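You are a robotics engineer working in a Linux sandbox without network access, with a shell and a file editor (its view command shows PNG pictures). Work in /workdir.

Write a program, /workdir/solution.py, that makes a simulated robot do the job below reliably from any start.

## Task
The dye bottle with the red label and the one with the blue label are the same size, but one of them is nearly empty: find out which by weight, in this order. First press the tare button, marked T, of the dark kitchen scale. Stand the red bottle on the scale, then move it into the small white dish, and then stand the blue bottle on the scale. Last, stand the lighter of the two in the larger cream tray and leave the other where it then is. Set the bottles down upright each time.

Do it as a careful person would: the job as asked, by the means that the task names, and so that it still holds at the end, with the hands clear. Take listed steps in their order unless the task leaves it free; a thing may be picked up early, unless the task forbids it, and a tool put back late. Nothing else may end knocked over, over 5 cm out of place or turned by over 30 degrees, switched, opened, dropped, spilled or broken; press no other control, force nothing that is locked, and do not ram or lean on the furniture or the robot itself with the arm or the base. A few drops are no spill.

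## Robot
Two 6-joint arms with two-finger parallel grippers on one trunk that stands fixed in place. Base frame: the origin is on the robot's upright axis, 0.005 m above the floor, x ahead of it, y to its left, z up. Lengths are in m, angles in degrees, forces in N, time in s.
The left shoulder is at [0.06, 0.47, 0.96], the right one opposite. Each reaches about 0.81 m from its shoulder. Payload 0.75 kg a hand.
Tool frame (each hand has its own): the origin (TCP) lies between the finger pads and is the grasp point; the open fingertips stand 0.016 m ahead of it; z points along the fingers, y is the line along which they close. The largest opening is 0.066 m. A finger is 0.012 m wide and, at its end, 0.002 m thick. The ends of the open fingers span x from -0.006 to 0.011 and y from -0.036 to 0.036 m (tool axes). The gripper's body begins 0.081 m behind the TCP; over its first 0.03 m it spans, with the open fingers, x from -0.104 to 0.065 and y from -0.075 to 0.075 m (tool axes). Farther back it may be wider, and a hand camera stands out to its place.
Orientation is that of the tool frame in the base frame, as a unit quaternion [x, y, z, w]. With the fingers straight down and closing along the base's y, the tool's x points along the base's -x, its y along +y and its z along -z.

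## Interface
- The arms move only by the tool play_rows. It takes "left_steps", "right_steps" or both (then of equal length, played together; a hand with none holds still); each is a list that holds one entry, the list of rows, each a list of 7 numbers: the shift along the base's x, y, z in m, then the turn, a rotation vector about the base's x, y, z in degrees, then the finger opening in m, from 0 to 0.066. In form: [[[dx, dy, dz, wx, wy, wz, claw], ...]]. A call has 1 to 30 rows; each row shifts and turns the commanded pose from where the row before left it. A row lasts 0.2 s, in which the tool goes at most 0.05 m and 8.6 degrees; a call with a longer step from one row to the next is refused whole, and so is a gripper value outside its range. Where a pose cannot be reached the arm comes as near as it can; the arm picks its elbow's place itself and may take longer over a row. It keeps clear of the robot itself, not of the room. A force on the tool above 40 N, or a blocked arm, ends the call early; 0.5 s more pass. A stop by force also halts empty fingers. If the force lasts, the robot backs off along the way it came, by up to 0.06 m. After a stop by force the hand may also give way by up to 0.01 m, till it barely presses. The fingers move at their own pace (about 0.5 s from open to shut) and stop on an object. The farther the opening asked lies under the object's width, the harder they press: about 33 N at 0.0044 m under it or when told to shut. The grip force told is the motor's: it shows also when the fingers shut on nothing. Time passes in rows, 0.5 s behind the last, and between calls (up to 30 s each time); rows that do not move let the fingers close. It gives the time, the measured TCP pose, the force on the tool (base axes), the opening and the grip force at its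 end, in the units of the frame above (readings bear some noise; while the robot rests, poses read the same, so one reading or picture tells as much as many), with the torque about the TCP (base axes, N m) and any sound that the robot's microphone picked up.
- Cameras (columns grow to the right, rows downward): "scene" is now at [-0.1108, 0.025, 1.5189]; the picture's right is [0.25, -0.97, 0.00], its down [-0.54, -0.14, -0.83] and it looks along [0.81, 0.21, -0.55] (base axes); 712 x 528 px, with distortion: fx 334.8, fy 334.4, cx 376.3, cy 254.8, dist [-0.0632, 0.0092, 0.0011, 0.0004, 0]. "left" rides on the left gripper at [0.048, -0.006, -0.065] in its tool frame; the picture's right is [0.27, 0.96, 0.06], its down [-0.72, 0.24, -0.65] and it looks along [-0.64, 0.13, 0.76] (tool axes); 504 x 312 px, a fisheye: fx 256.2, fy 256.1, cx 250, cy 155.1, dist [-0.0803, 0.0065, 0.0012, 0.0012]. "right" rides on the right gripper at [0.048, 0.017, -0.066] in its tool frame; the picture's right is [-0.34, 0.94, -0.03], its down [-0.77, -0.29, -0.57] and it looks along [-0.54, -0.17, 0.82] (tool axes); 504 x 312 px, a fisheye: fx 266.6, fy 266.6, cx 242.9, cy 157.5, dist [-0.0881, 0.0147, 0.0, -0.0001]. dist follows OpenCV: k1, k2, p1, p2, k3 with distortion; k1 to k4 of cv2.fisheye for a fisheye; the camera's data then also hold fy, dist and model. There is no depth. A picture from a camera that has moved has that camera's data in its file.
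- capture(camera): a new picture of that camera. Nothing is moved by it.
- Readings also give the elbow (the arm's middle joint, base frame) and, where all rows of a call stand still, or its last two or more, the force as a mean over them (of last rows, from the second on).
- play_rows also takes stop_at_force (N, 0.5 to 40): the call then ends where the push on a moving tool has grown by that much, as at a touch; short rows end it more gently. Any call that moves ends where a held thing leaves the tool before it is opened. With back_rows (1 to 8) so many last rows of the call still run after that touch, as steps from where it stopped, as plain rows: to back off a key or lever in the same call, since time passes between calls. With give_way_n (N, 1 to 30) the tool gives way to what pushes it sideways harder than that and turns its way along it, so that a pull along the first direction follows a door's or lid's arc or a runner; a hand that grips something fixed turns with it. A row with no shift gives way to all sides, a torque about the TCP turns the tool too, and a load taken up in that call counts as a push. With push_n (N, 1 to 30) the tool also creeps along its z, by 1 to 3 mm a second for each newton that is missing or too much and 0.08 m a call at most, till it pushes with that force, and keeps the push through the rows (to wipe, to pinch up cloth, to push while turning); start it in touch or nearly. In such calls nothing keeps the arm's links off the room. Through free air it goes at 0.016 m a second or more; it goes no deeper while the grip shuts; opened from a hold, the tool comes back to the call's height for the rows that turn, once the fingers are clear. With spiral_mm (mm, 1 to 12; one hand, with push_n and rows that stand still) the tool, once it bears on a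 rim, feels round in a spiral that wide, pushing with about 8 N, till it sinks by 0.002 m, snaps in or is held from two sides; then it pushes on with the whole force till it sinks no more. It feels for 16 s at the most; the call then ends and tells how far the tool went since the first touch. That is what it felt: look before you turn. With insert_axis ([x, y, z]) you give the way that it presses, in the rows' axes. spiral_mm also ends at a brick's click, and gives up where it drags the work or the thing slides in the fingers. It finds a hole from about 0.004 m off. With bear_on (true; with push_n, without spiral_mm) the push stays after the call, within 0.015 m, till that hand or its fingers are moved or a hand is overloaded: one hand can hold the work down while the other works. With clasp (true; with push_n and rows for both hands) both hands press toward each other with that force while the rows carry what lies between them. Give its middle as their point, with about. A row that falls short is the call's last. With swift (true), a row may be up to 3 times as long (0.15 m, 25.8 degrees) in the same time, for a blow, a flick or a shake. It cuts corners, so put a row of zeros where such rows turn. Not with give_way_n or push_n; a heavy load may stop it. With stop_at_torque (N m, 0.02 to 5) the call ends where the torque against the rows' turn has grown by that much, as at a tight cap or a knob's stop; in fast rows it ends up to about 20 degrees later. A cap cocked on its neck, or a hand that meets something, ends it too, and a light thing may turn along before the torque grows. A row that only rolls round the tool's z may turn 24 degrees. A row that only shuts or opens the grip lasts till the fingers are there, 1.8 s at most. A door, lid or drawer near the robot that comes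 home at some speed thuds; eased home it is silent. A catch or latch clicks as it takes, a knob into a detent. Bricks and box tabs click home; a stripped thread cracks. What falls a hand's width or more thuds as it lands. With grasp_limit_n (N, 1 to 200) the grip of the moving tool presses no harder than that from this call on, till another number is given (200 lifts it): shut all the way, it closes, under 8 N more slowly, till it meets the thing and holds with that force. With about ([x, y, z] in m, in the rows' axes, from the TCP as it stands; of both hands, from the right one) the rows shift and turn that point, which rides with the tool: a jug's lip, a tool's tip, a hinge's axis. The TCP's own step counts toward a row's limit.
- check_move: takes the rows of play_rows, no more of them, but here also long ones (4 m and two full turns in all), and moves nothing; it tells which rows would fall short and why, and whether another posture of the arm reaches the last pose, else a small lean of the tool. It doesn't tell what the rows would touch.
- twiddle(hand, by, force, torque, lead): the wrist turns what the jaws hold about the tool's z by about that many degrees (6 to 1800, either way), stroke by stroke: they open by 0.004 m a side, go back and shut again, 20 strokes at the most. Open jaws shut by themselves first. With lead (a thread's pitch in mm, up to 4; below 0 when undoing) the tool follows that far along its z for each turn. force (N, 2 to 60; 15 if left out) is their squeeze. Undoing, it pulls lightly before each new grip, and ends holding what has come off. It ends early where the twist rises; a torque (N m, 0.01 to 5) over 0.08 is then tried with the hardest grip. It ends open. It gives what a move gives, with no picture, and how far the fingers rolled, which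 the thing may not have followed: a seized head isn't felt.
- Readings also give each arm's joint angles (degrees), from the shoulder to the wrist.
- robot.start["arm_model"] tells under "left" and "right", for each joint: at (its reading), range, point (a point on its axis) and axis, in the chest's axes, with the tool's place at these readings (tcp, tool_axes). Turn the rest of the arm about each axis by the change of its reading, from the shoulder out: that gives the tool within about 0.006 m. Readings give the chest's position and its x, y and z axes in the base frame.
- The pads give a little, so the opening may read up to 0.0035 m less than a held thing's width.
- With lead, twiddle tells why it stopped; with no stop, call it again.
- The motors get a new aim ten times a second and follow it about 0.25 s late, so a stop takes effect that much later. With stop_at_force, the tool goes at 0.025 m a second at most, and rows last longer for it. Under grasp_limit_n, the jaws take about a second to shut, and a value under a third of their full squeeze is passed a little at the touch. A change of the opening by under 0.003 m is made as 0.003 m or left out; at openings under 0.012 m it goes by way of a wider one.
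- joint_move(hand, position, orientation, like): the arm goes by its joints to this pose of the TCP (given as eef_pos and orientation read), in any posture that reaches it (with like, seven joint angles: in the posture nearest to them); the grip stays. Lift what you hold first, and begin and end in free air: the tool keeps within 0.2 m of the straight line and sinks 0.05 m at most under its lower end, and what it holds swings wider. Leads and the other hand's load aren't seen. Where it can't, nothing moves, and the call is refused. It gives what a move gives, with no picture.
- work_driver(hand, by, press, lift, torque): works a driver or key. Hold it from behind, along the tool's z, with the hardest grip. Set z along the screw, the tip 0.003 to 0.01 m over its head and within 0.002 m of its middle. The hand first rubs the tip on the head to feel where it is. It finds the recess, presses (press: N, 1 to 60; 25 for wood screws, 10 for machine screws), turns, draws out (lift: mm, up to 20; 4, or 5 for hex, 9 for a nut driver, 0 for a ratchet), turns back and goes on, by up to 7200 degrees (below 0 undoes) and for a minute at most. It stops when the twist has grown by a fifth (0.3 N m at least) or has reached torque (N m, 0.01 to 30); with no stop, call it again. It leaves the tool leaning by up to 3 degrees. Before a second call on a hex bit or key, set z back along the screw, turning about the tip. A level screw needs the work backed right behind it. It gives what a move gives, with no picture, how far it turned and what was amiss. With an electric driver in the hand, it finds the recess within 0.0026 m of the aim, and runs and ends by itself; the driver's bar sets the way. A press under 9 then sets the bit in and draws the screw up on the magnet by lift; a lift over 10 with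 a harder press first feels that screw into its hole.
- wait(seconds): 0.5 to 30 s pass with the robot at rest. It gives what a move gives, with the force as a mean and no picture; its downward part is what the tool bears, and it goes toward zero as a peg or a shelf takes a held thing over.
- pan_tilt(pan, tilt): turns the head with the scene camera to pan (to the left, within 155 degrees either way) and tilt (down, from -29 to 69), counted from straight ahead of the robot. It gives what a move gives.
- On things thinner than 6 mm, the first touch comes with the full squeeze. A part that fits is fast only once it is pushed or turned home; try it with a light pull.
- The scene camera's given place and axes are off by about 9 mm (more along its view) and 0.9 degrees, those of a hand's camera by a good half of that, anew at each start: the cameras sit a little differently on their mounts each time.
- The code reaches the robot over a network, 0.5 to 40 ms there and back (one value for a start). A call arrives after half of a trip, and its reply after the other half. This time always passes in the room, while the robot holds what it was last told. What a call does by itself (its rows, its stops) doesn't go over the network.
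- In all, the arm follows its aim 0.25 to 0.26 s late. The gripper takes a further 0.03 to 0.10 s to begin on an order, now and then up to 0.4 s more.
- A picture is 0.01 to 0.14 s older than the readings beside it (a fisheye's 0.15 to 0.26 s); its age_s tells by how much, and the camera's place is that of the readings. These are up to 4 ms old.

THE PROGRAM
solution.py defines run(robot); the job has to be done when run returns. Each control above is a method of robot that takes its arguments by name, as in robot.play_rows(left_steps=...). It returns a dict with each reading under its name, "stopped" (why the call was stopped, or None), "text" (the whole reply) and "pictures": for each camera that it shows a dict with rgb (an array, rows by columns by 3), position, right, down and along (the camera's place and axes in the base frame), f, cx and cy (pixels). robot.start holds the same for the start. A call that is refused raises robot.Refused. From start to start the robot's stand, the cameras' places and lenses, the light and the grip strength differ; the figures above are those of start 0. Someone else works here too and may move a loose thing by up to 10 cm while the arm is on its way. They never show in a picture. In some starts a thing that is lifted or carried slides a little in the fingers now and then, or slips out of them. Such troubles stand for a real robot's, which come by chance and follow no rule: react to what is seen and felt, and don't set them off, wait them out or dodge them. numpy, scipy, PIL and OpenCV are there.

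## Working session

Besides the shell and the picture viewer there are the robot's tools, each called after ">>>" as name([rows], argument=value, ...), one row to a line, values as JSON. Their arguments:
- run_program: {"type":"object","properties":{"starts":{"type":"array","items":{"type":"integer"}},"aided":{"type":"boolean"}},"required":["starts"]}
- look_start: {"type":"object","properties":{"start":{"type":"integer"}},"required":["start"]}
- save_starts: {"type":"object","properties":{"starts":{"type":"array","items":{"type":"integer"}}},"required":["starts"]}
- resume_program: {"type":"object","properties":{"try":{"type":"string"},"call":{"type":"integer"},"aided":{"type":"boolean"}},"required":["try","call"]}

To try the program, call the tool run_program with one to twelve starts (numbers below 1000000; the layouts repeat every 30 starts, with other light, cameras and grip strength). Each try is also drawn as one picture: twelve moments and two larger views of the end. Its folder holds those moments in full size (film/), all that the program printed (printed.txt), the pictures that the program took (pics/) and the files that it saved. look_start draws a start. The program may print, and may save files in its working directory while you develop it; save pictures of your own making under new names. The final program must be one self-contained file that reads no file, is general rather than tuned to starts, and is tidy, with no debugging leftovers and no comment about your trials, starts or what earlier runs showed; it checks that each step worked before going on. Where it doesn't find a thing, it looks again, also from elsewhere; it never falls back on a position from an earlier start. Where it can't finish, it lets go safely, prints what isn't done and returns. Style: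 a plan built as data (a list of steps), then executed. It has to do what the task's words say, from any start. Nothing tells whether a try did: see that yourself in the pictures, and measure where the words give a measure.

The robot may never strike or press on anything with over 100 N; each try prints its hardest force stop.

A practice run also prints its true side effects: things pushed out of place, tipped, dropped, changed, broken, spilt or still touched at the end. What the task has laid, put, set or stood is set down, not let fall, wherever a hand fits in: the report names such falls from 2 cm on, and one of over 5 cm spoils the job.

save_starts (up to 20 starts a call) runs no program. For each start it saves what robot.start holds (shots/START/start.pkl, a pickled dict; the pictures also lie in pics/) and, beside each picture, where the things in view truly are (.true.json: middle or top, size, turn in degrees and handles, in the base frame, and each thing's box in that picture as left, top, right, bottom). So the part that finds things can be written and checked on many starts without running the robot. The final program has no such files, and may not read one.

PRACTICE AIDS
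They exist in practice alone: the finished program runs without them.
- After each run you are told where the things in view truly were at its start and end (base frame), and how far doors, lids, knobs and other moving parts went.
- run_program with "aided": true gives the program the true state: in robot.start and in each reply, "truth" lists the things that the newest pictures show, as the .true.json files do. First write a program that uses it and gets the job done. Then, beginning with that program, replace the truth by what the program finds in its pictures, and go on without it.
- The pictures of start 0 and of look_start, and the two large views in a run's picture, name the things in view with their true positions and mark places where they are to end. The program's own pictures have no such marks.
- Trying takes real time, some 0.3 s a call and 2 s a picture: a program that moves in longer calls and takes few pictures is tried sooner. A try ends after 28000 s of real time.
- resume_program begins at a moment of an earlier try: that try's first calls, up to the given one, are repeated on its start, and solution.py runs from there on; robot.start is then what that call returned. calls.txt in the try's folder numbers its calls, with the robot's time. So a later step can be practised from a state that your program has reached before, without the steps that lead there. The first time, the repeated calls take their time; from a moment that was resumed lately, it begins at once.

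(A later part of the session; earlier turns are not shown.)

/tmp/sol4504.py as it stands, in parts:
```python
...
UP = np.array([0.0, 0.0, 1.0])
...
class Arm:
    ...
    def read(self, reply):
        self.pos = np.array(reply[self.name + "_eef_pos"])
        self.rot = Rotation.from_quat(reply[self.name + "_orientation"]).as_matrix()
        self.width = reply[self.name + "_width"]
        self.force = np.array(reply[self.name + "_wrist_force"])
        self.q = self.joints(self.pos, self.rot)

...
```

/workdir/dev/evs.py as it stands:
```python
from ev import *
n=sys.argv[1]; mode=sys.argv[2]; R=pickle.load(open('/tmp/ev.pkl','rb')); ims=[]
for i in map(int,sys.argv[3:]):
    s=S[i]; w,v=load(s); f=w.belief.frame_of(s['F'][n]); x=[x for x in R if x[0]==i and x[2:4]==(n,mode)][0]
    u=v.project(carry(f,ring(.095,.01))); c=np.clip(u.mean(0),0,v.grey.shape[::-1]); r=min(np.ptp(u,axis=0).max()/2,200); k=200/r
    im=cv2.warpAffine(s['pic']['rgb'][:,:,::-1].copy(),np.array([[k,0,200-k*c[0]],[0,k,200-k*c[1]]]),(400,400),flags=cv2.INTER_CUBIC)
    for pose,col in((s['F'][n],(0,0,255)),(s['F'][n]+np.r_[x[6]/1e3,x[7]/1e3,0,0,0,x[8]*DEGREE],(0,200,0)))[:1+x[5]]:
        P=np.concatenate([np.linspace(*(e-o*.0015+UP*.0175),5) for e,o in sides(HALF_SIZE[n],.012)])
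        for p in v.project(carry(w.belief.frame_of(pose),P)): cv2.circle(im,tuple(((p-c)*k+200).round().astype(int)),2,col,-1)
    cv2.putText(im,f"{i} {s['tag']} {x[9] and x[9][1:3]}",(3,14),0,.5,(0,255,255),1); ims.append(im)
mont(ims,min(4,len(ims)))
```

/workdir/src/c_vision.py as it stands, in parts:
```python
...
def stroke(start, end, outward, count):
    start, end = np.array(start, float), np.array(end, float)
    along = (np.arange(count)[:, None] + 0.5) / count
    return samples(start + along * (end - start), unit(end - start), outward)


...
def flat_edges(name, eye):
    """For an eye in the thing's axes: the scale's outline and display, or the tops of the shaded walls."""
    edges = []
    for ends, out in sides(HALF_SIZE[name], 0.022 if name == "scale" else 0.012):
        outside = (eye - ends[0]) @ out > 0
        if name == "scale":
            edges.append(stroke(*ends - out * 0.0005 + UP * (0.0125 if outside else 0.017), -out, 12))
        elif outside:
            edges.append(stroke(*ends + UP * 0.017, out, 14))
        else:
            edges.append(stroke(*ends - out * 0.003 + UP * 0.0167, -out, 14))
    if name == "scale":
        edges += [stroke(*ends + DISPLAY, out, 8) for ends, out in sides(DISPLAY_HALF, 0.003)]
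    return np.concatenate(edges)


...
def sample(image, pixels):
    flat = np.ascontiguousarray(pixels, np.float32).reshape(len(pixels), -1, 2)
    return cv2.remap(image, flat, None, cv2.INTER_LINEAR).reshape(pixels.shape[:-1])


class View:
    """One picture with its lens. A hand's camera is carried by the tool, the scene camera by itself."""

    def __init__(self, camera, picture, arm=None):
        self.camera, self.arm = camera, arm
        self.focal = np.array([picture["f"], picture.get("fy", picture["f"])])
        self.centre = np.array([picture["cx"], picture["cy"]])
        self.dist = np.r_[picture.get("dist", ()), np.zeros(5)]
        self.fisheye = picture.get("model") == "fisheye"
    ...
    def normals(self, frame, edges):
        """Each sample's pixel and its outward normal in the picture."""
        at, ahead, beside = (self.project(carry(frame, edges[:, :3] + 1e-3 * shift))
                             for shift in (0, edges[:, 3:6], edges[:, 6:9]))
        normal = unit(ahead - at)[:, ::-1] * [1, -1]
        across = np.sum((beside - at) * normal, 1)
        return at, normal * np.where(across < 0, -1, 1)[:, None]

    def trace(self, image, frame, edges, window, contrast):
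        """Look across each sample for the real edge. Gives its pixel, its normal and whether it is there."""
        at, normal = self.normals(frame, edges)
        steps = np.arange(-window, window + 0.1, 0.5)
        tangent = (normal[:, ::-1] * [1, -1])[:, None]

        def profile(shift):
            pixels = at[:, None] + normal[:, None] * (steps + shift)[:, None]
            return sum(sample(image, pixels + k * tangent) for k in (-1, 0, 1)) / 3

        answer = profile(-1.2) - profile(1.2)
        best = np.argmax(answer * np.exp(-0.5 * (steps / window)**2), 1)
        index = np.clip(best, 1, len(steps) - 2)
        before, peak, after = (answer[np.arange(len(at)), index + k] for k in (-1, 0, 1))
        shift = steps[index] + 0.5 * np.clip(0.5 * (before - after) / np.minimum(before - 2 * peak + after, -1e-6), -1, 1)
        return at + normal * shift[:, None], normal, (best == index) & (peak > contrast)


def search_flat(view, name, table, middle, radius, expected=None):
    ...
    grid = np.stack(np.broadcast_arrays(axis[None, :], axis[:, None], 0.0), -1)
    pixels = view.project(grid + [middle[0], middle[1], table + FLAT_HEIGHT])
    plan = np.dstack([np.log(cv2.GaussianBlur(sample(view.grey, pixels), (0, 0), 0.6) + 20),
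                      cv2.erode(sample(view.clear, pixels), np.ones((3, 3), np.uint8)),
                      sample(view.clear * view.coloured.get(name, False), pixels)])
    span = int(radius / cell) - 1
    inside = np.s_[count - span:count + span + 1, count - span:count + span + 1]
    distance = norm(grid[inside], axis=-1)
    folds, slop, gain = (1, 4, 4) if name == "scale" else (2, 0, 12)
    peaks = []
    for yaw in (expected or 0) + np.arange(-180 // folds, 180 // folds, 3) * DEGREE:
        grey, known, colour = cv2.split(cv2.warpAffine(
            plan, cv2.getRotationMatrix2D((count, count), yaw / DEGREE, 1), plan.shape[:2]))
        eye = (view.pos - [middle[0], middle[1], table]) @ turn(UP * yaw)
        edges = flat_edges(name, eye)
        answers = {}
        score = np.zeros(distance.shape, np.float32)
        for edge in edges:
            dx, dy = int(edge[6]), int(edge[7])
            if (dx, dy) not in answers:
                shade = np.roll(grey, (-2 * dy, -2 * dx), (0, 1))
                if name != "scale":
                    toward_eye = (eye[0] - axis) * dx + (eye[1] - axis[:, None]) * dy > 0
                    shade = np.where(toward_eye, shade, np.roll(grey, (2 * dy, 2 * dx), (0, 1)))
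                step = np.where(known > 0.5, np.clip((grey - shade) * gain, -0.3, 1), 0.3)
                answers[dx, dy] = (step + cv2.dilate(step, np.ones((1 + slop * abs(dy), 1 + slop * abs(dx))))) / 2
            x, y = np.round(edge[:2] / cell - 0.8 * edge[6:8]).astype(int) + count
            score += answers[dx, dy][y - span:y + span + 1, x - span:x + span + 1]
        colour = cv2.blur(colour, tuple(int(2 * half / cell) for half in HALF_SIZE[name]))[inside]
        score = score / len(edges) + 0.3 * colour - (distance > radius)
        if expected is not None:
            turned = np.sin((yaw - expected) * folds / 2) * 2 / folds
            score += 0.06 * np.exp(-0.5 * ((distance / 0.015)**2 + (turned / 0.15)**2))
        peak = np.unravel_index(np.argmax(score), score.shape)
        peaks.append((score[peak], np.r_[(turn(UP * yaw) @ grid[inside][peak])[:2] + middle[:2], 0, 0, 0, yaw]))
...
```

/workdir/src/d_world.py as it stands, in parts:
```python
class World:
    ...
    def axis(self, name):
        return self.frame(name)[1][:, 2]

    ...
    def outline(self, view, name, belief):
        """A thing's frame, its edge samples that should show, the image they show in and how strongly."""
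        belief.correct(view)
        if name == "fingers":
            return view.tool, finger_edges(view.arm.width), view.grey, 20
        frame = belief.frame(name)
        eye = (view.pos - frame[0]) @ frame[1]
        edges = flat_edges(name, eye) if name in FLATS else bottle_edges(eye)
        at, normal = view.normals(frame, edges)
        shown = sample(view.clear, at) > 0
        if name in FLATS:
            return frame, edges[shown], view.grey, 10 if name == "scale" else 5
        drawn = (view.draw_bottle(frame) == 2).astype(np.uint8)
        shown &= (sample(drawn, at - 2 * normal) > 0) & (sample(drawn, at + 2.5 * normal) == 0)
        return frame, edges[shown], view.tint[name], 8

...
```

```bash
cd /workdir && export OMP_NUM_THREADS=1 && python3 - <<'E'
s=open('src/c_vision.py').read()
s=s.replace('''    """For an eye in the thing's axes: the scale's outline and display, or the tops of the shaded walls."""''','''    """For an eye in the thing's axes: the scale's outline and display, or the rim of tray or dish."""''')
s=s.replace('''        elif outside:
            edges.append(stroke(*ends + UP * 0.017, out, 14))
        else:
            edges.append(stroke(*ends - out * 0.003 + UP * 0.0167, -out, 14))
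''','''        else:
            toward = out if outside else -out
            edges.append(stroke(*ends - out * 0.0015 + toward * 0.0005 + UP * 0.0175, toward, 14))
''')
s=s.replace('''class View:''','''def ridge(before, middle, behind):
    """How much a brightness looks like a rim, whether the wall before it is lit or in the shade."""
    rise = middle - behind
    return middle - before + np.maximum(1.5 * rise, 0.8 * rise)


class View:''')
s=s.replace('''        """Each sample's pixel and its outward normal in the picture."""''','''        """Each sample's pixel, its outward normal in the picture and the pixels to a millimetre along that."""''')
s=s.replace('''        return at, normal * np.where(across < 0, -1, 1)[:, None]
''','''        return at, normal * np.where(across < 0, -1, 1)[:, None], abs(across)
''')
s=s.replace('''    def trace(self, image, frame, edges, window, contrast):
        """Look across each sample for the real edge. Gives its pixel, its normal and whether it is there."""
        at, normal = self.normals(frame, edges)''','''    def trace(self, image, frame, edges, window, contrast, rim):
        """Look across each sample for the real edge or rim. Gives its pixel, its normal and whether it is there."""
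        at, normal, zoom = self.normals(frame, edges)''')
s=s.replace('''normal[:, None] * (steps + shift)[:, None]
            return sum(sample(image, pixels + k * tangent) for k in (-1, 0, 1)) / 3

        answer = profile(-1.2) - profile(1.2)
''','''normal[:, None] * (steps + shift)[..., None]
            return np.mean([sample(image, pixels + k * tangent) for k in range(-1 - 2 * rim, 2 + 2 * rim)], 0)

        width = np.maximum(3 * zoom, 1.2)[:, None]
        answer = ridge(profile(width), profile(0), profile(-width)) if rim else profile(-1.2) - profile(1.2)
''')
a=s.index("                shade = np.roll"); b=s.index("                answers[dx, dy] =")
s=s[:a]+'''                before, behind = (np.roll(grey, (way * dy, way * dx), (0, 1)) for way in (-2, 2))
                if name == "scale":
                    step = 4 * (grey - before)
                else:
                    toward_eye = (eye[0] - axis) * dx + (eye[1] - axis[:, None]) * dy > 0
                    step = GAIN * np.where(toward_eye, ridge(before, grey, behind), ridge(behind, grey, before))
                step = np.where(known > 0.5, np.clip(step, -0.3, 1), 0.3)
'''+s[b:]
s=s.replace('''folds, slop, gain = (1, 4, 4) if name == "scale" else (2, 0, 12)''','''folds, slop, inset = (1, 4, 0.8) if name == "scale" else (2, 0, 0.25)''').replace("- 0.8 * edge[6:8]","- inset * edge[6:8]")
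s=s.replace("GAIN *","12 *")
open('src/c_vision.py','w').write(s)
s=open('src/d_world.py').read()
s=s.replace("at, normal = view.normals","at, normal, _ = view.normals").replace("edges, window, contrast)",'edges, window, contrast, name in ("tray", "dish"))')
s=s.replace('''10 if name == "scale" else 5''','''10 if name == "scale" else 4''')
open('src/d_world.py','w').write(s)
E
python3 dev/ev.py
```

```text
scene tray wide vis 181 missed 2 | found 196 >3mm 124 >5mm 25 med 3.4 bias [ 2.7 -0.7] [(2, 19), (14, 12), (17, 17), (25, 18), (98, 24), (105, 18), (179, 15), (183, 16)] M [282, 283]
scene tray near vis 181 missed 0 | found 206 >3mm 123 >5mm 17 med 3.2 bias [ 2.8 -0.7] [(11, 11), (21, 5), (46, 12), (62, 21), (63, 14), (76, 13), (179, 15), (205, 10)] M []
scene dish wide vis 169 missed 21 | found 165 >3mm 65 >5mm 20 med 2.6 bias [ 1.4 -1.2] [(3, 12), (11, 16), (21, 5), (29, 6), (35, 12), (49, 13), (58, 12), (76, 14)] M [12, 101, 104, 110, 173, 176]
scene dish near vis 169 missed 0 | found 202 >3mm 77 >5mm 23 med 2.6 bias [ 1.3 -0.9] [(15, 14), (21, 5), (29, 6), (39, 12), (106, 43), (190, 17), (213, 32), (225, 15)] M []
hand  tray wide vis 70 missed 1 | found 84 >3mm 6 >5mm 4 med 1.2 bias [0.5 0.6] [(181, 22), (209, 21), (296, 19), (317, 5)] M [217]
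hand  tray near vis 70 missed 1 | found 85 >3mm 5 >5mm 3 med 1.2 bias [0.5 0.6] [(102, 10), (249, 11), (317, 5)] M [181]
hand  dish wide vis 52 missed 19 | found 45 >3mm 12 >5mm 10 med 1.6 bias [ 0.6 -0.3] [(118, 301), (119, 294), (120, 295), (193, 258), (224, 14), (243, 288), (296, 19), (323, 175)] M [111, 112, 140, 143, 146, 184]
hand  dish near vis 52 missed 0 | found 70 >3mm 18 >5mm 5 med 1.6 bias [ 0.9 -0.2] [(146, 9), (216, 6), (305, 25), (315, 10), (345, 114)] M []
236
```

```bash
cd /workdir/dev && export OMP_NUM_THREADS=1 && python3 evs.py dish wide 3 11 35 58 12 101 173 118 193 224 243 296 111 140 146 184
```

```text
(no output)
```

View /workdir/dev/m.png

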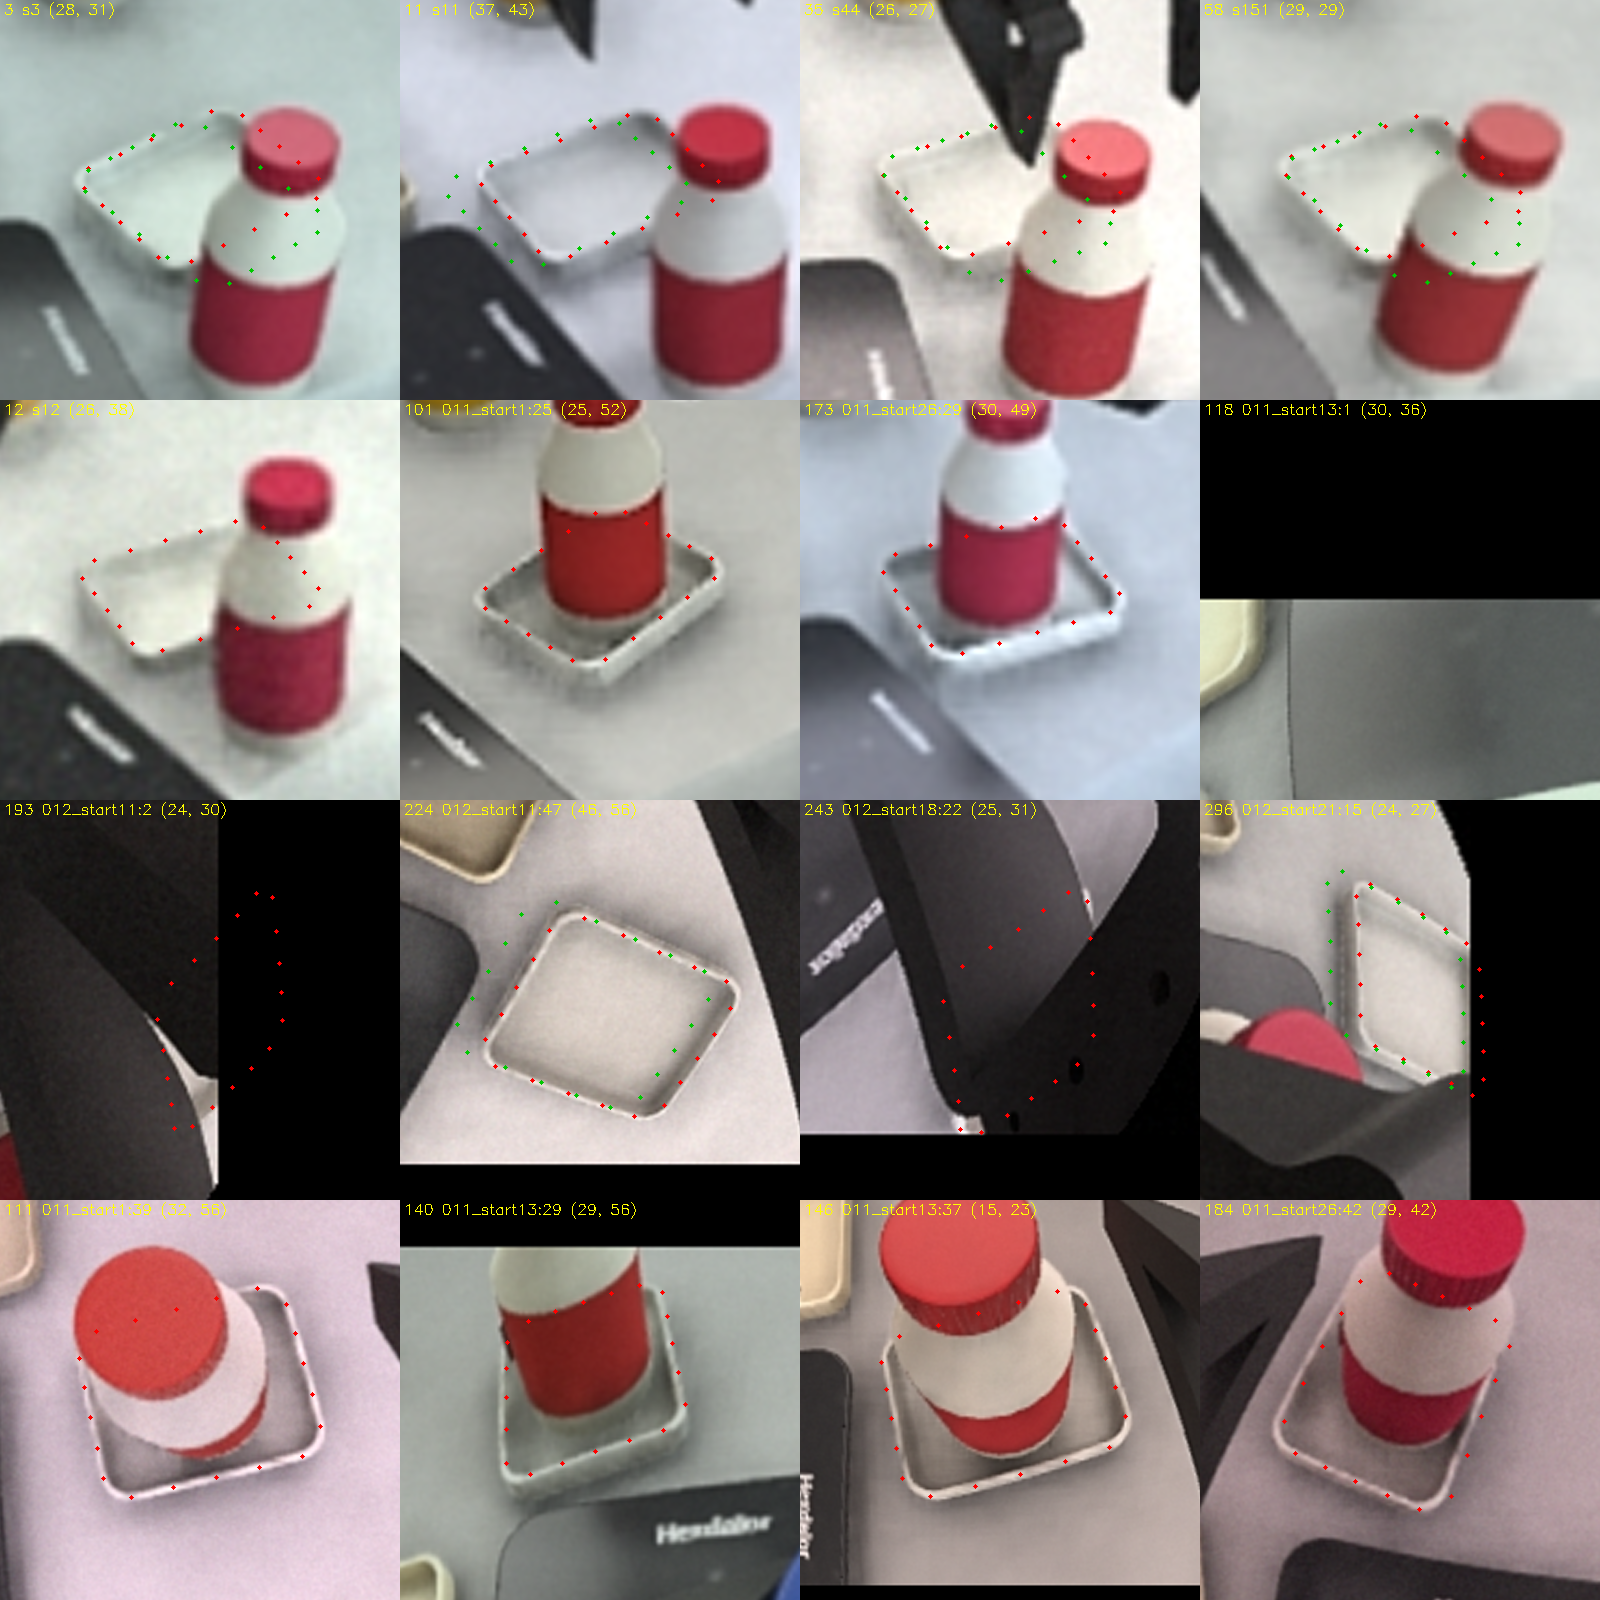

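```bash
cd /workdir && ls && wc -l src/*.py && cat src/a_head.py src/b_arm.py
```

```text
dev
pics
runs
shots
solution.py
src
start0
   72 src/a_head.py
  125 src/b_arm.py
  388 src/c_vision.py
  261 src/d_world.py
   56 src/e_display.py
  274 src/f_plan.py
  414 src/g_job.py
 1590 total
"""Weigh the red and the blue dye bottle on the kitchen scale and put the lighter one in the tray.

Shape models of the things are fitted to the edges in the pictures. One filter holds the things'
places, the table's height and the errors of cameras and wrists, so each picture refines them all.
The job itself is the list PLAN at the end of this file.
"""
import contextlib
import itertools
from collections import namedtuple

import cv2
import numpy as np
from numpy.linalg import norm
from scipy.spatial.transform import Rotation

UP = np.array([0.0, 0.0, 1.0])
LEVEL = np.array([1.0, 1.0, 0.0])
DEGREE = np.pi / 180
OPEN, FINGERTIP = 0.066, 0.016

# A bottle, along its axis from the middle of its cap.
CAP_RADIUS, CAP_HALF = 0.0184, 0.0074
BODY_RADIUS, SHOULDER, LABEL_TOP, LABEL_FOOT, FOOT = 0.028, -0.036, -0.0465, -0.1047, -0.121
LABEL_MIDDLE = (LABEL_TOP + LABEL_FOOT) / 2
BOTTLES = ("red", "blue", "yellow")

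# Flat things, from the middle of their footprint: half sizes and the height that a bottle stands on.
FLAT_HEIGHT = 0.018
HALF_SIZE = {"scale": (0.085, 0.11), "tray": (0.05, 0.065), "dish": (0.05, 0.04)}
FLOOR = {"scale": 0.018, "tray": 0.0035, "dish": 0.0035}
FLATS = tuple(HALF_SIZE)

# Parts of the scale; x runs along the display's text.
PAN = np.array([0.0, 0.018, FLAT_HEIGHT])
BUTTON = np.array([0.055, -0.086, 0.021])
DISPLAY = np.array([0.0, -0.086, 0.0183])
DISPLAY_HALF = (0.0304, 0.0125)


class Failed(Exception):
    """A step could not be done."""


def unit(v):
    return v / np.maximum(norm(v, axis=-1, keepdims=True), 1e-12)


def turn(rotvec):
    return cv2.Rodrigues(np.asarray(rotvec, float))[0]


def turn_vector(rot):
    return Rotation.from_matrix(rot).as_rotvec()


def heading(v):
    return np.arctan2(v[1], v[0])


def tilt_to(axis):
    """The rotation vector that leans the upright onto this axis."""
    return unit(np.cross(UP, axis)) * np.arccos(np.clip(axis[2], -1, 1))


def ring(radius, height, count=36):
    angle = np.arange(count) * 2 * np.pi / count
    return np.stack([radius * np.cos(angle), radius * np.sin(angle), np.full(count, height)], 1)


def carry(frame, points):
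    """Points of a frame (origin, axes) in base coordinates."""
    return points @ frame[1].T + frame[0]


# ---------------------------------------------------------------------------------------- the arms

SWING = 15

# The open gripper as balls in tool axes: x, y, z, radius.
FINGER_BALLS = np.array([(0, side * y, z, radius) for side in (1, -1) for y, z, radius in
                         ((0.037, 0.008, 0.008), (0.04, -0.008, 0.012), (0.046, -0.03, 0.018), (0.052, -0.058, 0.026))])
BODY_BALLS = np.array([(x, y, -0.096, 0.02) for x in (-0.018, 0.018) for y in (-0.062, -0.03, 0, 0.03, 0.062)]
                      + [(-0.082, y, z, 0.022) for y in (-0.008, 0.008) for z in (-0.1, -0.12)]
                      + [(-0.045, 0, -0.125, 0.022), (0, 0, -0.13, 0.036), (0, 0, -0.165, 0.036),
                         (0, 0, -0.2, 0.04), (0.052, 0, -0.074, 0.026)])


class Arm:
    """Kinematics and last readings of one arm.

    A posture is six angles: waist, upper arm from the upright, elbow bend, forearm roll, wrist bend
    and wrist roll. The hand works with its camera on top, where it overlooks the table.
    """

    LOW = np.array([-150, -80, 19, -130, 14, -166]) * DEGREE
    HIGH = np.array([150, 75, 155, 130, 120, 166]) * DEGREE
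    DEAD_BAND = np.array([0.25, 1.3, 0.95, 0.3, 0.3, 0.3]) * DEGREE

    def __init__(self, name, start):
        model = start["arm_model"][name]
        points = np.array(model["point"])
        self.name = name
        self.foot, self.shoulder = points[:2] + start["chest position"]
        self.inward = -np.sign(self.shoulder[1])
        self.upper, self.fore = norm(points[3] - points[1]), norm(points[5] - points[3])
        self.hand = norm(model["tcp"] - points[5])
        self.claw = OPEN
        self.read(start)
        self.resync()

    def read(self, reply):
        self.pos = np.array(reply[self.name + "_eef_pos"])
        self.rot = Rotation.from_quat(reply[self.name + "_orientation"]).as_matrix()
        self.width = reply[self.name + "_width"]
        self.force = np.array(reply[self.name + "_wrist_force"])
        self.q = self.joints(self.pos, self.rot)

    def resync(self):
        """Take the measured posture as the commanded one, as the robot does after a stop."""
        self.aim = self.q.copy()
        self.slack = self.DEAD_BAND / 2

    def joints(self, pos, rot):
        wrist = pos - self.hand * rot[:, 2] - self.shoulder
        bend = np.arccos(np.clip((wrist @ wrist - self.upper**2 - self.fore**2) / (2 * self.upper * self.fore), -1, 1))
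        lean = (np.arctan2(norm(wrist[:2]), wrist[2])
                - np.arctan2(self.fore * np.sin(bend), self.upper + self.fore * np.cos(bend)))
        m = (turn(UP * heading(wrist)) @ turn([0, lean + bend, 0])).T @ rot
        return np.array([heading(wrist), lean, bend, heading(m[:, 2]), np.arccos(np.clip(m[2, 2], -1, 1)),
                         np.arctan2(m[2, 1], -m[2, 0])])

    def chain(self, q):
        """Elbow, wrist and tool frame of a posture."""
        waist = turn(UP * q[0])
        fore = waist @ turn([0, q[1] + q[2], 0])
        rot = fore @ turn(UP * q[3]) @ turn([0, q[4], 0]) @ turn(UP * q[5])
        elbow = self.shoulder + waist @ [np.sin(q[1]), 0, np.cos(q[1])] * self.upper
        wrist = elbow + fore[:, 2] * self.fore
        return elbow, wrist, (wrist + rot[:, 2] * self.hand, rot)

    def pose(self, q):
        return self.chain(q)[2]

    def miss(self, q, point):
        """How far a point of the tool is from where it would be at this posture."""
        return carry((self.pos, self.rot), point) - carry(self.pose(q), point)

    def allows(self, q):
        return bool(np.all((q >= self.LOW) & (q <= self.HIGH)))

    def spare_reach(self, point):
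        return self.upper + self.fore + self.hand - 0.015 - norm((point - self.shoulder)[:2])

    def facing(self, pos, pitch, swing):
        """Tool axes with level fingers, pitched down and swung inward from the way out of the shoulder."""
        yaw = heading(pos - self.shoulder) + self.inward * swing * DEGREE
        return turn(UP * yaw) @ turn([0, (90 + pitch) * DEGREE, 0]) @ turn(UP * np.pi)

    def posture(self, pos, pitch, swing=SWING):
        return self.joints(pos, self.facing(pos, pitch, swing))

    def raised(self, q):
        """A posture high above the things, on the same bearing."""
        out = (self.pose(q)[0] - self.shoulder) * LEVEL
        return self.posture(self.shoulder + unit(out) * np.clip(norm(out), 0.3, 0.58) + UP * 0.21, 40)

    def parked(self):
        return self.posture(self.shoulder + [0.24, -self.inward * 0.15, 0.27], 55)

    def balls(self, q):
        """Middles and radii of balls that hold the arm, the fingers first."""
        elbow, wrist, tool = self.chain(q)
        gripper = np.concatenate([FINGER_BALLS, BODY_BALLS])
        links = np.concatenate([np.linspace(wrist, elbow, 9), np.linspace(elbow, self.shoulder, 9)[1:-3]])
        return (np.concatenate([carry(tool, gripper[:, :3]), links]),
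                np.r_[gripper[:, 3], np.full(len(links), 0.045)])

    def rows(self, path, step):
        """Rows from the measured posture through these; each joint's dead band is crossed as it reverses."""
        rows, here = [], self.q
        for goal in path:
            way = goal - here
            taken = np.where(way > 0.0012, self.slack, 0) - np.where(way < -0.0012, self.DEAD_BAND - self.slack, 0)
            self.slack = self.slack - taken
            count = int(np.ceil(max(norm(self.pose(goal)[0] - self.pose(here)[0]) / step,
                                    abs(way).max() / (4 * step), 1)))
            aims = [self.aim + taken + way * k / count for k in range(1, count + 1)]
            while aims:
                (pos, rot), (next_pos, next_rot) = self.pose(self.aim), self.pose(aims[0])
                shift, spin = next_pos - pos, turn_vector(next_rot @ rot.T) / DEGREE
                if norm(shift) > 0.045 or norm(spin) > 8.4:
                    aims.insert(0, (self.aim + aims[0]) / 2)
                else:
                    rows.append([*shift.tolist(), *spin.tolist(), self.claw])
                    self.aim = aims.pop(0)
            here = goal
        return rows
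```

```bash
cd /workdir && cat src/c_vision.py
```

```text
# ------------------------------------------------------------------------------------ shape models
# An edge sample is a row of 9: its point, its tangent and the way to its darker or paler side.

def samples(points, tangent, outward):
    return np.column_stack(np.broadcast_arrays(points, tangent, outward))


def stroke(start, end, outward, count):
    start, end = np.array(start, float), np.array(end, float)
    along = (np.arange(count)[:, None] + 0.5) / count
    return samples(start + along * (end - start), unit(end - start), outward)


def sides(half, corner):
    """The straight sides of a rounded rectangle: their two ends and their outward normal."""
    for k, way in itertools.product((0, 1), (1, -1)):
        out, span = np.eye(3)[k] * way, np.eye(3)[1 - k] * (half[1 - k] - corner)
        yield out * half[k] + [-span, span], out


def flat_edges(name, eye):
    """For an eye in the thing's axes: the scale's outline and display, or the rim of tray or dish."""
    edges = []
    for ends, out in sides(HALF_SIZE[name], 0.022 if name == "scale" else 0.012):
        outside = (eye - ends[0]) @ out > 0
        if name == "scale":
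            edges.append(stroke(*ends - out * 0.0005 + UP * (0.0125 if outside else 0.017), -out, 12))
        else:
            toward = out if outside else -out
            edges.append(stroke(*ends - out * 0.0015 + toward * 0.0005 + UP * 0.0175, toward, 14))
    if name == "scale":
        edges += [stroke(*ends + DISPLAY, out, 8) for ends, out in sides(DISPLAY_HALF, 0.003)]
    return np.concatenate(edges)


def finger_edges(width):
    """The outline of the two fingertips as their own camera sees it, in tool axes."""
    edges = []
    for side in (1, -1):
        def at(x, y, z):
            return [x, side * (width / 2 + y), z]
        edges += [stroke(at(-0.004, 0.0022, 0.016), at(0.004, 0.0022, 0.016), [0, 0, -1], 4),
                  stroke(at(-0.0062, 0.0022, 0.013), at(-0.0106, 0.0022, -0.014), [1, 0, 0], 8),
                  stroke(at(0.0064, 0.0018, 0.014), at(0.0105, 0.0085, -0.004), [0, -side, 0], 8)]
    return np.concatenate(edges)


def finger_corners(width, side):
    corners = [(x * half, side * (width / 2 + y), z) for x in (1, -1) for half, y, z in
               ((0.006, 0.002, 0.016), (0.021, 0.002, -0.06), (0.018, 0.034, -0.04), (0.02, 0.05, -0.06))]
    return np.array(corners)


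CAP_HULL = np.concatenate([ring(CAP_RADIUS, CAP_HALF), ring(CAP_RADIUS, -CAP_HALF)])
NECK_HULL = np.concatenate([ring(0.016, -CAP_HALF), ring(BODY_RADIUS, SHOULDER), ring(BODY_RADIUS, LABEL_TOP)])
LABEL_HULL = np.concatenate([ring(BODY_RADIUS, LABEL_TOP), ring(BODY_RADIUS, LABEL_FOOT)])
BASE_HULL = np.concatenate([ring(BODY_RADIUS, LABEL_FOOT), ring(BODY_RADIUS, FOOT)])


def bottle_parts(eye):
    """A bottle's convex parts, each with whether it is coloured, the farthest from the eye first."""
    parts = [(BASE_HULL, False), (LABEL_HULL, True), (NECK_HULL, False), (CAP_HULL, True)]
    return sorted(parts, key=lambda part: -abs(np.clip(eye[2], part[0][-1, 2], part[0][0, 2]) - eye[2]))


def bottle_edges(eye):
    """The borders of a bottle's cap and label for an eye in the bottle's axes, hidden ones included."""
    edges = []
    for radius, top, foot in ((CAP_RADIUS, CAP_HALF, -CAP_HALF), (BODY_RADIUS, LABEL_TOP, LABEL_FOOT)):
        radial = ring(1, 0, 48)
        facing = np.sum(unit(eye - radial * radius - UP * top) * radial, 1)
        for height, way in ((top, 1), (foot, -1)):
            points, tangent = radial * radius + UP * height, np.cross(UP, radial)
            beyond = np.sign((eye[2] - height) * way)
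            if height == CAP_HALF:
                shown, outward = facing * beyond < 0, radial
            else:
                shown, outward = facing > (0 if radius == CAP_RADIUS else 0.12), -beyond * radial
            edges.append(samples(points, tangent, outward)[shown])
        if norm(eye[:2]) > 2 * radius:
            for side in (1, -1):
                out = turn(UP * (heading(eye) + side * np.arccos(radius / norm(eye[:2]))))[:, 0]
                edges.append(stroke(out * radius + UP * (top - 0.003), out * radius + UP * (foot + 0.003),
                                    out, 3 if radius == CAP_RADIUS else 10))
    return np.concatenate(edges)


# ---------------------------------------------------------------------------------------- pictures

def sample(image, pixels):
    flat = np.ascontiguousarray(pixels, np.float32).reshape(len(pixels), -1, 2)
    return cv2.remap(image, flat, None, cv2.INTER_LINEAR).reshape(pixels.shape[:-1])


def ridge(before, middle, behind):
    """How much a brightness looks like a rim, whether the wall before it is lit or in the shade."""
    rise = middle - behind
    return middle - before + np.maximum(1.5 * rise, 0.8 * rise)


class View:
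    """One picture with its lens. A hand's camera is carried by the tool, the scene camera by itself."""

    def __init__(self, camera, picture, arm=None):
        self.camera, self.arm = camera, arm
        self.focal = np.array([picture["f"], picture.get("fy", picture["f"])])
        self.centre = np.array([picture["cx"], picture["cy"]])
        self.dist = np.r_[picture.get("dist", ()), np.zeros(5)]
        self.fisheye = picture.get("model") == "fisheye"
        self.pos = np.array(picture["position"], float)
        self.rot = Rotation.from_matrix(np.transpose([picture[k] for k in ("right", "down", "along")])).as_matrix()
        self.carrier = (arm.pos, arm.rot) if arm else (self.pos, self.rot)
        self.mount = (self.pos - self.carrier[0]) @ self.carrier[1], self.carrier[1].T @ self.rot
        self.tool = self.carrier

        red, green, blue = cv2.split(cv2.GaussianBlur(np.asarray(picture["rgb"], np.float32), (0, 0), 0.6))
        self.grey = (red + 2 * green + blue) / 4
        self.tint = {"red": red - green - self.grey / 5, "blue": blue - red - self.grey / 5, "yellow": red - blue}
        warmth, bright = np.log((red + green + 20) / (2 * blue + 20)), np.percentile(self.grey, 82)
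        warmth -= np.percentile(warmth[self.grey >= bright], 40)
        self.pale = (abs(warmth) < 0.3) & (abs(red - green) < 0.3 * self.grey) & (self.grey > 0.3 * bright)
        self.coloured = {
            "red": (red > 1.45 * green + 12) & (red > 1.2 * blue + 8) & (green < blue + 0.16 * red),
            "blue": (blue > 1.25 * red + 12) & (blue > 1.1 * green + 4),
            "yellow": (green > 1.45 * blue + 12) & (red > 0.9 * green) & (green > 0.55 * red),
            "tray": (warmth > 0.1) & (warmth < 0.6) & (self.grey > 0.4 * bright),
            "dish": (abs(warmth) < 0.1) & (self.grey > 0.8 * bright)}
        rows, columns = np.indices(self.grey.shape)
        reach = 0.475 * self.grey.shape[1] if self.fisheye else np.inf
        self.lit = (np.hypot(columns - self.centre[0], rows - self.centre[1]) < reach).astype(np.uint8)
        self.lit[:3], self.lit[-3:], self.lit[:, :3], self.lit[:, -3:] = 0, 0, 0, 0
        self.clear = self.lit

    def correct(self, mount_error, carrier_error):
        self.tool = self.carrier[0] + carrier_error[:3], self.carrier[1] @ turn(carrier_error[3:])
        self.pos = carry(self.tool, self.mount[0] + self.mount[1] @ mount_error[:3])
        self.rot = self.tool[1] @ self.mount[1] @ turn(mount_error[3:])

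    def project(self, points):
        x, y, z = np.moveaxis((points - self.pos) @ self.rot, -1, 0)
        d = self.dist
        if self.fisheye:
            r = np.hypot(x, y) + 1e-12
            t = np.minimum(np.arctan2(r, z), 1.8)
            gain = t * (1 + t**2 * (d[0] + t**2 * (d[1] + t**2 * (d[2] + t**2 * d[3])))) / r
            u, v = x * gain, y * gain
        else:
            z = np.maximum(z, 0.45 * np.hypot(x, y) + 1e-9)
            x, y = x / z, y / z
            r2 = x * x + y * y
            gain = 1 + r2 * (d[0] + r2 * (d[1] + r2 * d[4]))
            u = x * gain + 2 * d[2] * x * y + d[3] * (r2 + 2 * x * x)
            v = y * gain + 2 * d[3] * x * y + d[2] * (r2 + 2 * y * y)
        return np.stack([u, v], -1) * self.focal + self.centre

    def point_at(self, pixel, height):
        """Where the ray through a pixel meets the level plane at this height; None if it doesn't."""
        seen = ((np.asarray(pixel, float) - self.centre) / self.focal).reshape(1, 1, 2)
        plain = (cv2.fisheye.undistortPoints(seen, np.eye(3), self.dist[:4]) if self.fisheye
                 else cv2.undistortPoints(seen, np.eye(3), self.dist[:5]))
        ray = self.rot @ np.r_[plain.ravel(), 1]
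        if ray[2] > -0.05 or height > self.pos[2]:
            return None
        return self.pos + ray * (height - self.pos[2]) / ray[2]

    def blobs(self, colour):
        """The middles of the largest patches of a colour."""
        _, _, stats, middles = cv2.connectedComponentsWithStats(self.clear & self.coloured[colour])
        areas = stats[1:, cv2.CC_STAT_AREA]
        return [middles[k + 1] for k in np.argsort(-areas)[:20] if areas[k] > 40]

    def paint(self, image, points, value, border=0):
        hull = cv2.convexHull(np.round(self.project(points)).astype(np.int32))
        cv2.fillConvexPoly(image, hull, value)
        if border:
            cv2.polylines(image, [hull], True, value, 2 * border)

    def draw_bottle(self, frame):
        """An image with 1 where the bottle is white and 2 where it is coloured."""
        image = np.zeros_like(self.lit)
        for hull, coloured in bottle_parts((self.pos - frame[0]) @ frame[1]):
            self.paint(image, carry(frame, hull), 2 if coloured else 1)
        return image

    def normals(self, frame, edges):
        """Each sample's pixel, its outward normal in the picture and the pixels to a millimetre along that."""
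        at, ahead, beside = (self.project(carry(frame, edges[:, :3] + 1e-3 * shift))
                             for shift in (0, edges[:, 3:6], edges[:, 6:9]))
        normal = unit(ahead - at)[:, ::-1] * [1, -1]
        across = np.sum((beside - at) * normal, 1)
        return at, normal * np.where(across < 0, -1, 1)[:, None], abs(across)

    def trace(self, image, frame, edges, window, contrast, rim):
        """Look across each sample for the real edge or rim. Gives its pixel, its normal and whether it is there."""
        at, normal, zoom = self.normals(frame, edges)
        steps = np.arange(-window, window + 0.1, 0.5)
        tangent = (normal[:, ::-1] * [1, -1])[:, None]

        def profile(shift):
            pixels = at[:, None] + normal[:, None] * (steps + shift)[..., None]
            return np.mean([sample(image, pixels + k * tangent) for k in range(-1 - 2 * rim, 2 + 2 * rim)], 0)

        width = np.maximum(3 * zoom, 1.2)[:, None]
        answer = ridge(profile(width), profile(0), profile(-width)) if rim else profile(-1.2) - profile(1.2)
        best = np.argmax(answer * np.exp(-0.5 * (steps / window)**2), 1)
        index = np.clip(best, 1, len(steps) - 2)
        before, peak, after = (answer[np.arange(len(at)), index + k] for k in (-1, 0, 1))
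        shift = steps[index] + 0.5 * np.clip(0.5 * (before - after) / np.minimum(before - 2 * peak + after, -1e-6), -1, 1)
        return at + normal * shift[:, None], normal, (best == index) & (peak > contrast)


def search_flat(view, name, table, middle, radius, expected=None):
    """The poses of a flat thing that best suit the edges of the picture as laid out on the table."""
    cell = 0.002 if radius < 0.4 else 0.0035
    count = int((radius + norm(HALF_SIZE[name])) / cell)
    axis = np.arange(-count, count + 1) * cell
    grid = np.stack(np.broadcast_arrays(axis[None, :], axis[:, None], 0.0), -1)
    pixels = view.project(grid + [middle[0], middle[1], table + FLAT_HEIGHT])
    plan = np.dstack([np.log(cv2.GaussianBlur(sample(view.grey, pixels), (0, 0), 0.6) + 20),
                      cv2.erode(sample(view.clear, pixels), np.ones((3, 3), np.uint8)),
                      sample(view.clear * view.coloured.get(name, False), pixels)])
    span = int(radius / cell) - 1
    inside = np.s_[count - span:count + span + 1, count - span:count + span + 1]
    distance = norm(grid[inside], axis=-1)
    folds, slop, inset = (1, 4, 0.8) if name == "scale" else (2, 0, 0.25)
    peaks = []
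    for yaw in (expected or 0) + np.arange(-180 // folds, 180 // folds, 3) * DEGREE:
        grey, known, colour = cv2.split(cv2.warpAffine(
            plan, cv2.getRotationMatrix2D((count, count), yaw / DEGREE, 1), plan.shape[:2]))
        eye = (view.pos - [middle[0], middle[1], table]) @ turn(UP * yaw)
        edges = flat_edges(name, eye)
        answers = {}
        score = np.zeros(distance.shape, np.float32)
        for edge in edges:
            dx, dy = int(edge[6]), int(edge[7])
            if (dx, dy) not in answers:
                before, behind = (np.roll(grey, (way * dy, way * dx), (0, 1)) for way in (-2, 2))
                if name == "scale":
                    step = 4 * (grey - before)
                else:
                    toward_eye = (eye[0] - axis) * dx + (eye[1] - axis[:, None]) * dy > 0
                    step = 12 * np.where(toward_eye, ridge(before, grey, behind), ridge(behind, grey, before))
                step = np.where(known > 0.5, np.clip(step, -0.3, 1), 0.3)
                answers[dx, dy] = (step + cv2.dilate(step, np.ones((1 + slop * abs(dy), 1 + slop * abs(dx))))) / 2
            x, y = np.round(edge[:2] / cell - inset * edge[6:8]).astype(int) + count
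            score += answers[dx, dy][y - span:y + span + 1, x - span:x + span + 1]
        colour = cv2.blur(colour, tuple(int(2 * half / cell) for half in HALF_SIZE[name]))[inside]
        score = score / len(edges) + 0.3 * colour - (distance > radius)
        if expected is not None:
            turned = np.sin((yaw - expected) * folds / 2) * 2 / folds
            score += 0.06 * np.exp(-0.5 * ((distance / 0.015)**2 + (turned / 0.15)**2))
        peak = np.unravel_index(np.argmax(score), score.shape)
        peaks.append((score[peak], np.r_[(turn(UP * yaw) @ grid[inside][peak])[:2] + middle[:2], 0, 0, 0, yaw]))
    poses = []
    for _, pose in sorted(peaks, key=lambda peak: -peak[0]):
        if all(norm((pose - other)[:2]) > 0.015 for other in poses):
            poses.append(pose)
    return poses[:4]


def flat_looks_right(view, name, frame, expected):
    """Whether the thing's face has its colours. Where it is not expected, much of the face has to show."""
    def patch(image, middle, half):
        points = middle + [(x * half[0], y * half[1], 0) for x, y in itertools.product(np.linspace(-0.85, 0.85, 9), repeat=2)]
        pixels = view.project(carry(frame, points))
        return sample(image.astype(np.float32), pixels)[sample(view.clear, pixels) > 0]

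    if name == "scale":
        display, pan = patch(view.grey, DISPLAY, DISPLAY_HALF), patch(view.grey, PAN, (0.08, 0.09))
        return expected or min(len(display), len(pan)) > 25 and np.percentile(display, 70) > 1.2 * np.median(pan)
    cream, white = (patch(view.coloured[colour], UP * FLAT_HEIGHT, HALF_SIZE[name]) for colour in ("tray", "dish"))
    if (cream.sum() > len(cream) / 2) != (name == "tray"):
        return False
    return expected or len(cream) > 25 and np.mean(cream + white) > 0.3


def bottle_match(view, name, frame):
    """How well a bottle at this pose covers its colour in the picture, from 0 to 1."""
    drawn = view.draw_bottle(frame)
    x, y, w, h = cv2.boundingRect(drawn)
    if not w:
        return 0.0
    pad = 2 + min(w, h) // 6
    box = np.s_[max(y - pad, 0):y + h + pad, max(x - pad, 0):x + w + pad]
    drawn, clear = drawn[box], view.clear[box] > 0
    near = cv2.dilate(drawn, np.ones((2 * pad + 1,) * 2, np.uint8)) > 0
    model, seen = (drawn == 2) & clear, view.coloured[name][box] & near & clear
    white = (drawn == 1) & clear
    whiteness = (np.sum(white & view.pale[box]) + 1) / (np.sum(white) + 1)
    return np.sum(model & seen) / max(np.sum(model | seen), 0.4 * np.sum(drawn == 2), 150) * min(whiteness + 0.3, 1)


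def climb(score, guess, steps):
    """Improve a guess by ever smaller steps along those of its entries that have one."""
    best, size = score(guess), 1
    for _ in range(14):
        before = best
        for k, way in itertools.product(np.flatnonzero(steps), (1, -1)):
            trial = guess + np.eye(6)[k] * steps[k] * size * way
            value = score(trial)
            if value > best:
                best, guess = value, trial
        size /= 1 if best > before + 0.005 else 2
        if size < 0.2:
            break
    return best, guess


# ------------------------------------------------------------------------------------- the filter

class Belief:
    """Mean and covariance of named blocks of six numbers: a shift and a rotation vector."""

    def __init__(self, names, mean=None, cov=None):
        self.index = {name: slice(6 * k, 6 * k + 6) for k, name in enumerate(names)}
        self.mean = np.zeros(6 * len(names)) if mean is None else mean
        self.cov = np.zeros((6 * len(names),) * 2) if cov is None else cov

    def __getitem__(self, name):
        return self.mean[self.index[name]]

    def copy(self):
        return Belief(self.index, self.mean.copy(), self.cov.copy())

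    def reset(self, name, mean, spread):
        self.fade(name, 0, spread)
        self[name][:] = mean

    def fade(self, name, keep, spread):
        """Keep only a share of what is known of a block; the rest is chance of this spread."""
        block = self.index[name]
        for part in self.mean[block], self.cov[block, :], self.cov[:, block]:
            part *= keep
        self.loosen(name, np.multiply(spread, np.sqrt(1 - keep**2)))

    def loosen(self, name, spread):
        self.cov[self.index[name], self.index[name]] += np.diag(np.square(spread))

    @property
    def table(self):
        return self["table"][2]

    def frame_of(self, pose):
        return pose[:3] + UP * self.table, turn(pose[3:])

    def frame(self, name):
        return self.frame_of(self[name])

    def tool_error(self, hand):
        return self[hand, "wrist"] + self[hand, "posture"]

    def correct(self, view):
        view.correct(self[view.camera, "mount"], self.tool_error(view.camera) if view.arm else np.zeros(6))

    def fitted(self, view, name, points, pixels, normals, tolerance):
        """The belief after seeing these points of a thing on these edges, its cost and the misses."""
        blocks = [(view.camera, "mount")]
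        if name != "fingers":
            blocks += [name, "table"] + [(view.camera, part) for part in ("wrist", "posture") if view.arm]
        active = np.r_[tuple(self.index[block] for block in blocks)]
        active = active[np.diag(self.cov)[active] > 0]
        prior = self.cov[np.ix_(active, active)]
        stiffness = np.linalg.inv(prior)
        after = self.copy()

        def misses(change):
            after.mean[active] = self.mean[active] + change
            after.correct(view)
            frame = view.tool if name == "fingers" else after.frame(name)
            return np.sum((view.project(carry(frame, points)) - pixels) * normals, 1)

        noise = 1.8 if view.arm else 1.2
        change = np.zeros(len(active))
        for soft in (30, 4, 1.5, 1):
            miss = misses(change)
            slope = np.transpose([misses(change + nudge) - miss for nudge in np.eye(len(active)) * 1e-6]) * 1e6
            weighted = slope.T / (1 + (miss / (tolerance * soft))**2) / noise**2
            posterior = np.linalg.inv(stiffness + weighted @ slope)
            change = posterior @ weighted @ (slope @ change - miss)
        miss = misses(change)
        gain = self.cov[:, active] @ stiffness
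        after.mean = self.mean + gain @ change
        after.cov = self.cov - gain @ (prior - posterior) @ gain.T
        after.cov = (after.cov + after.cov.T) / 2
        cost = change @ stiffness @ change + np.sum(np.log1p((miss / tolerance)**2)) * (tolerance / noise)**2
        return after, cost, miss
```

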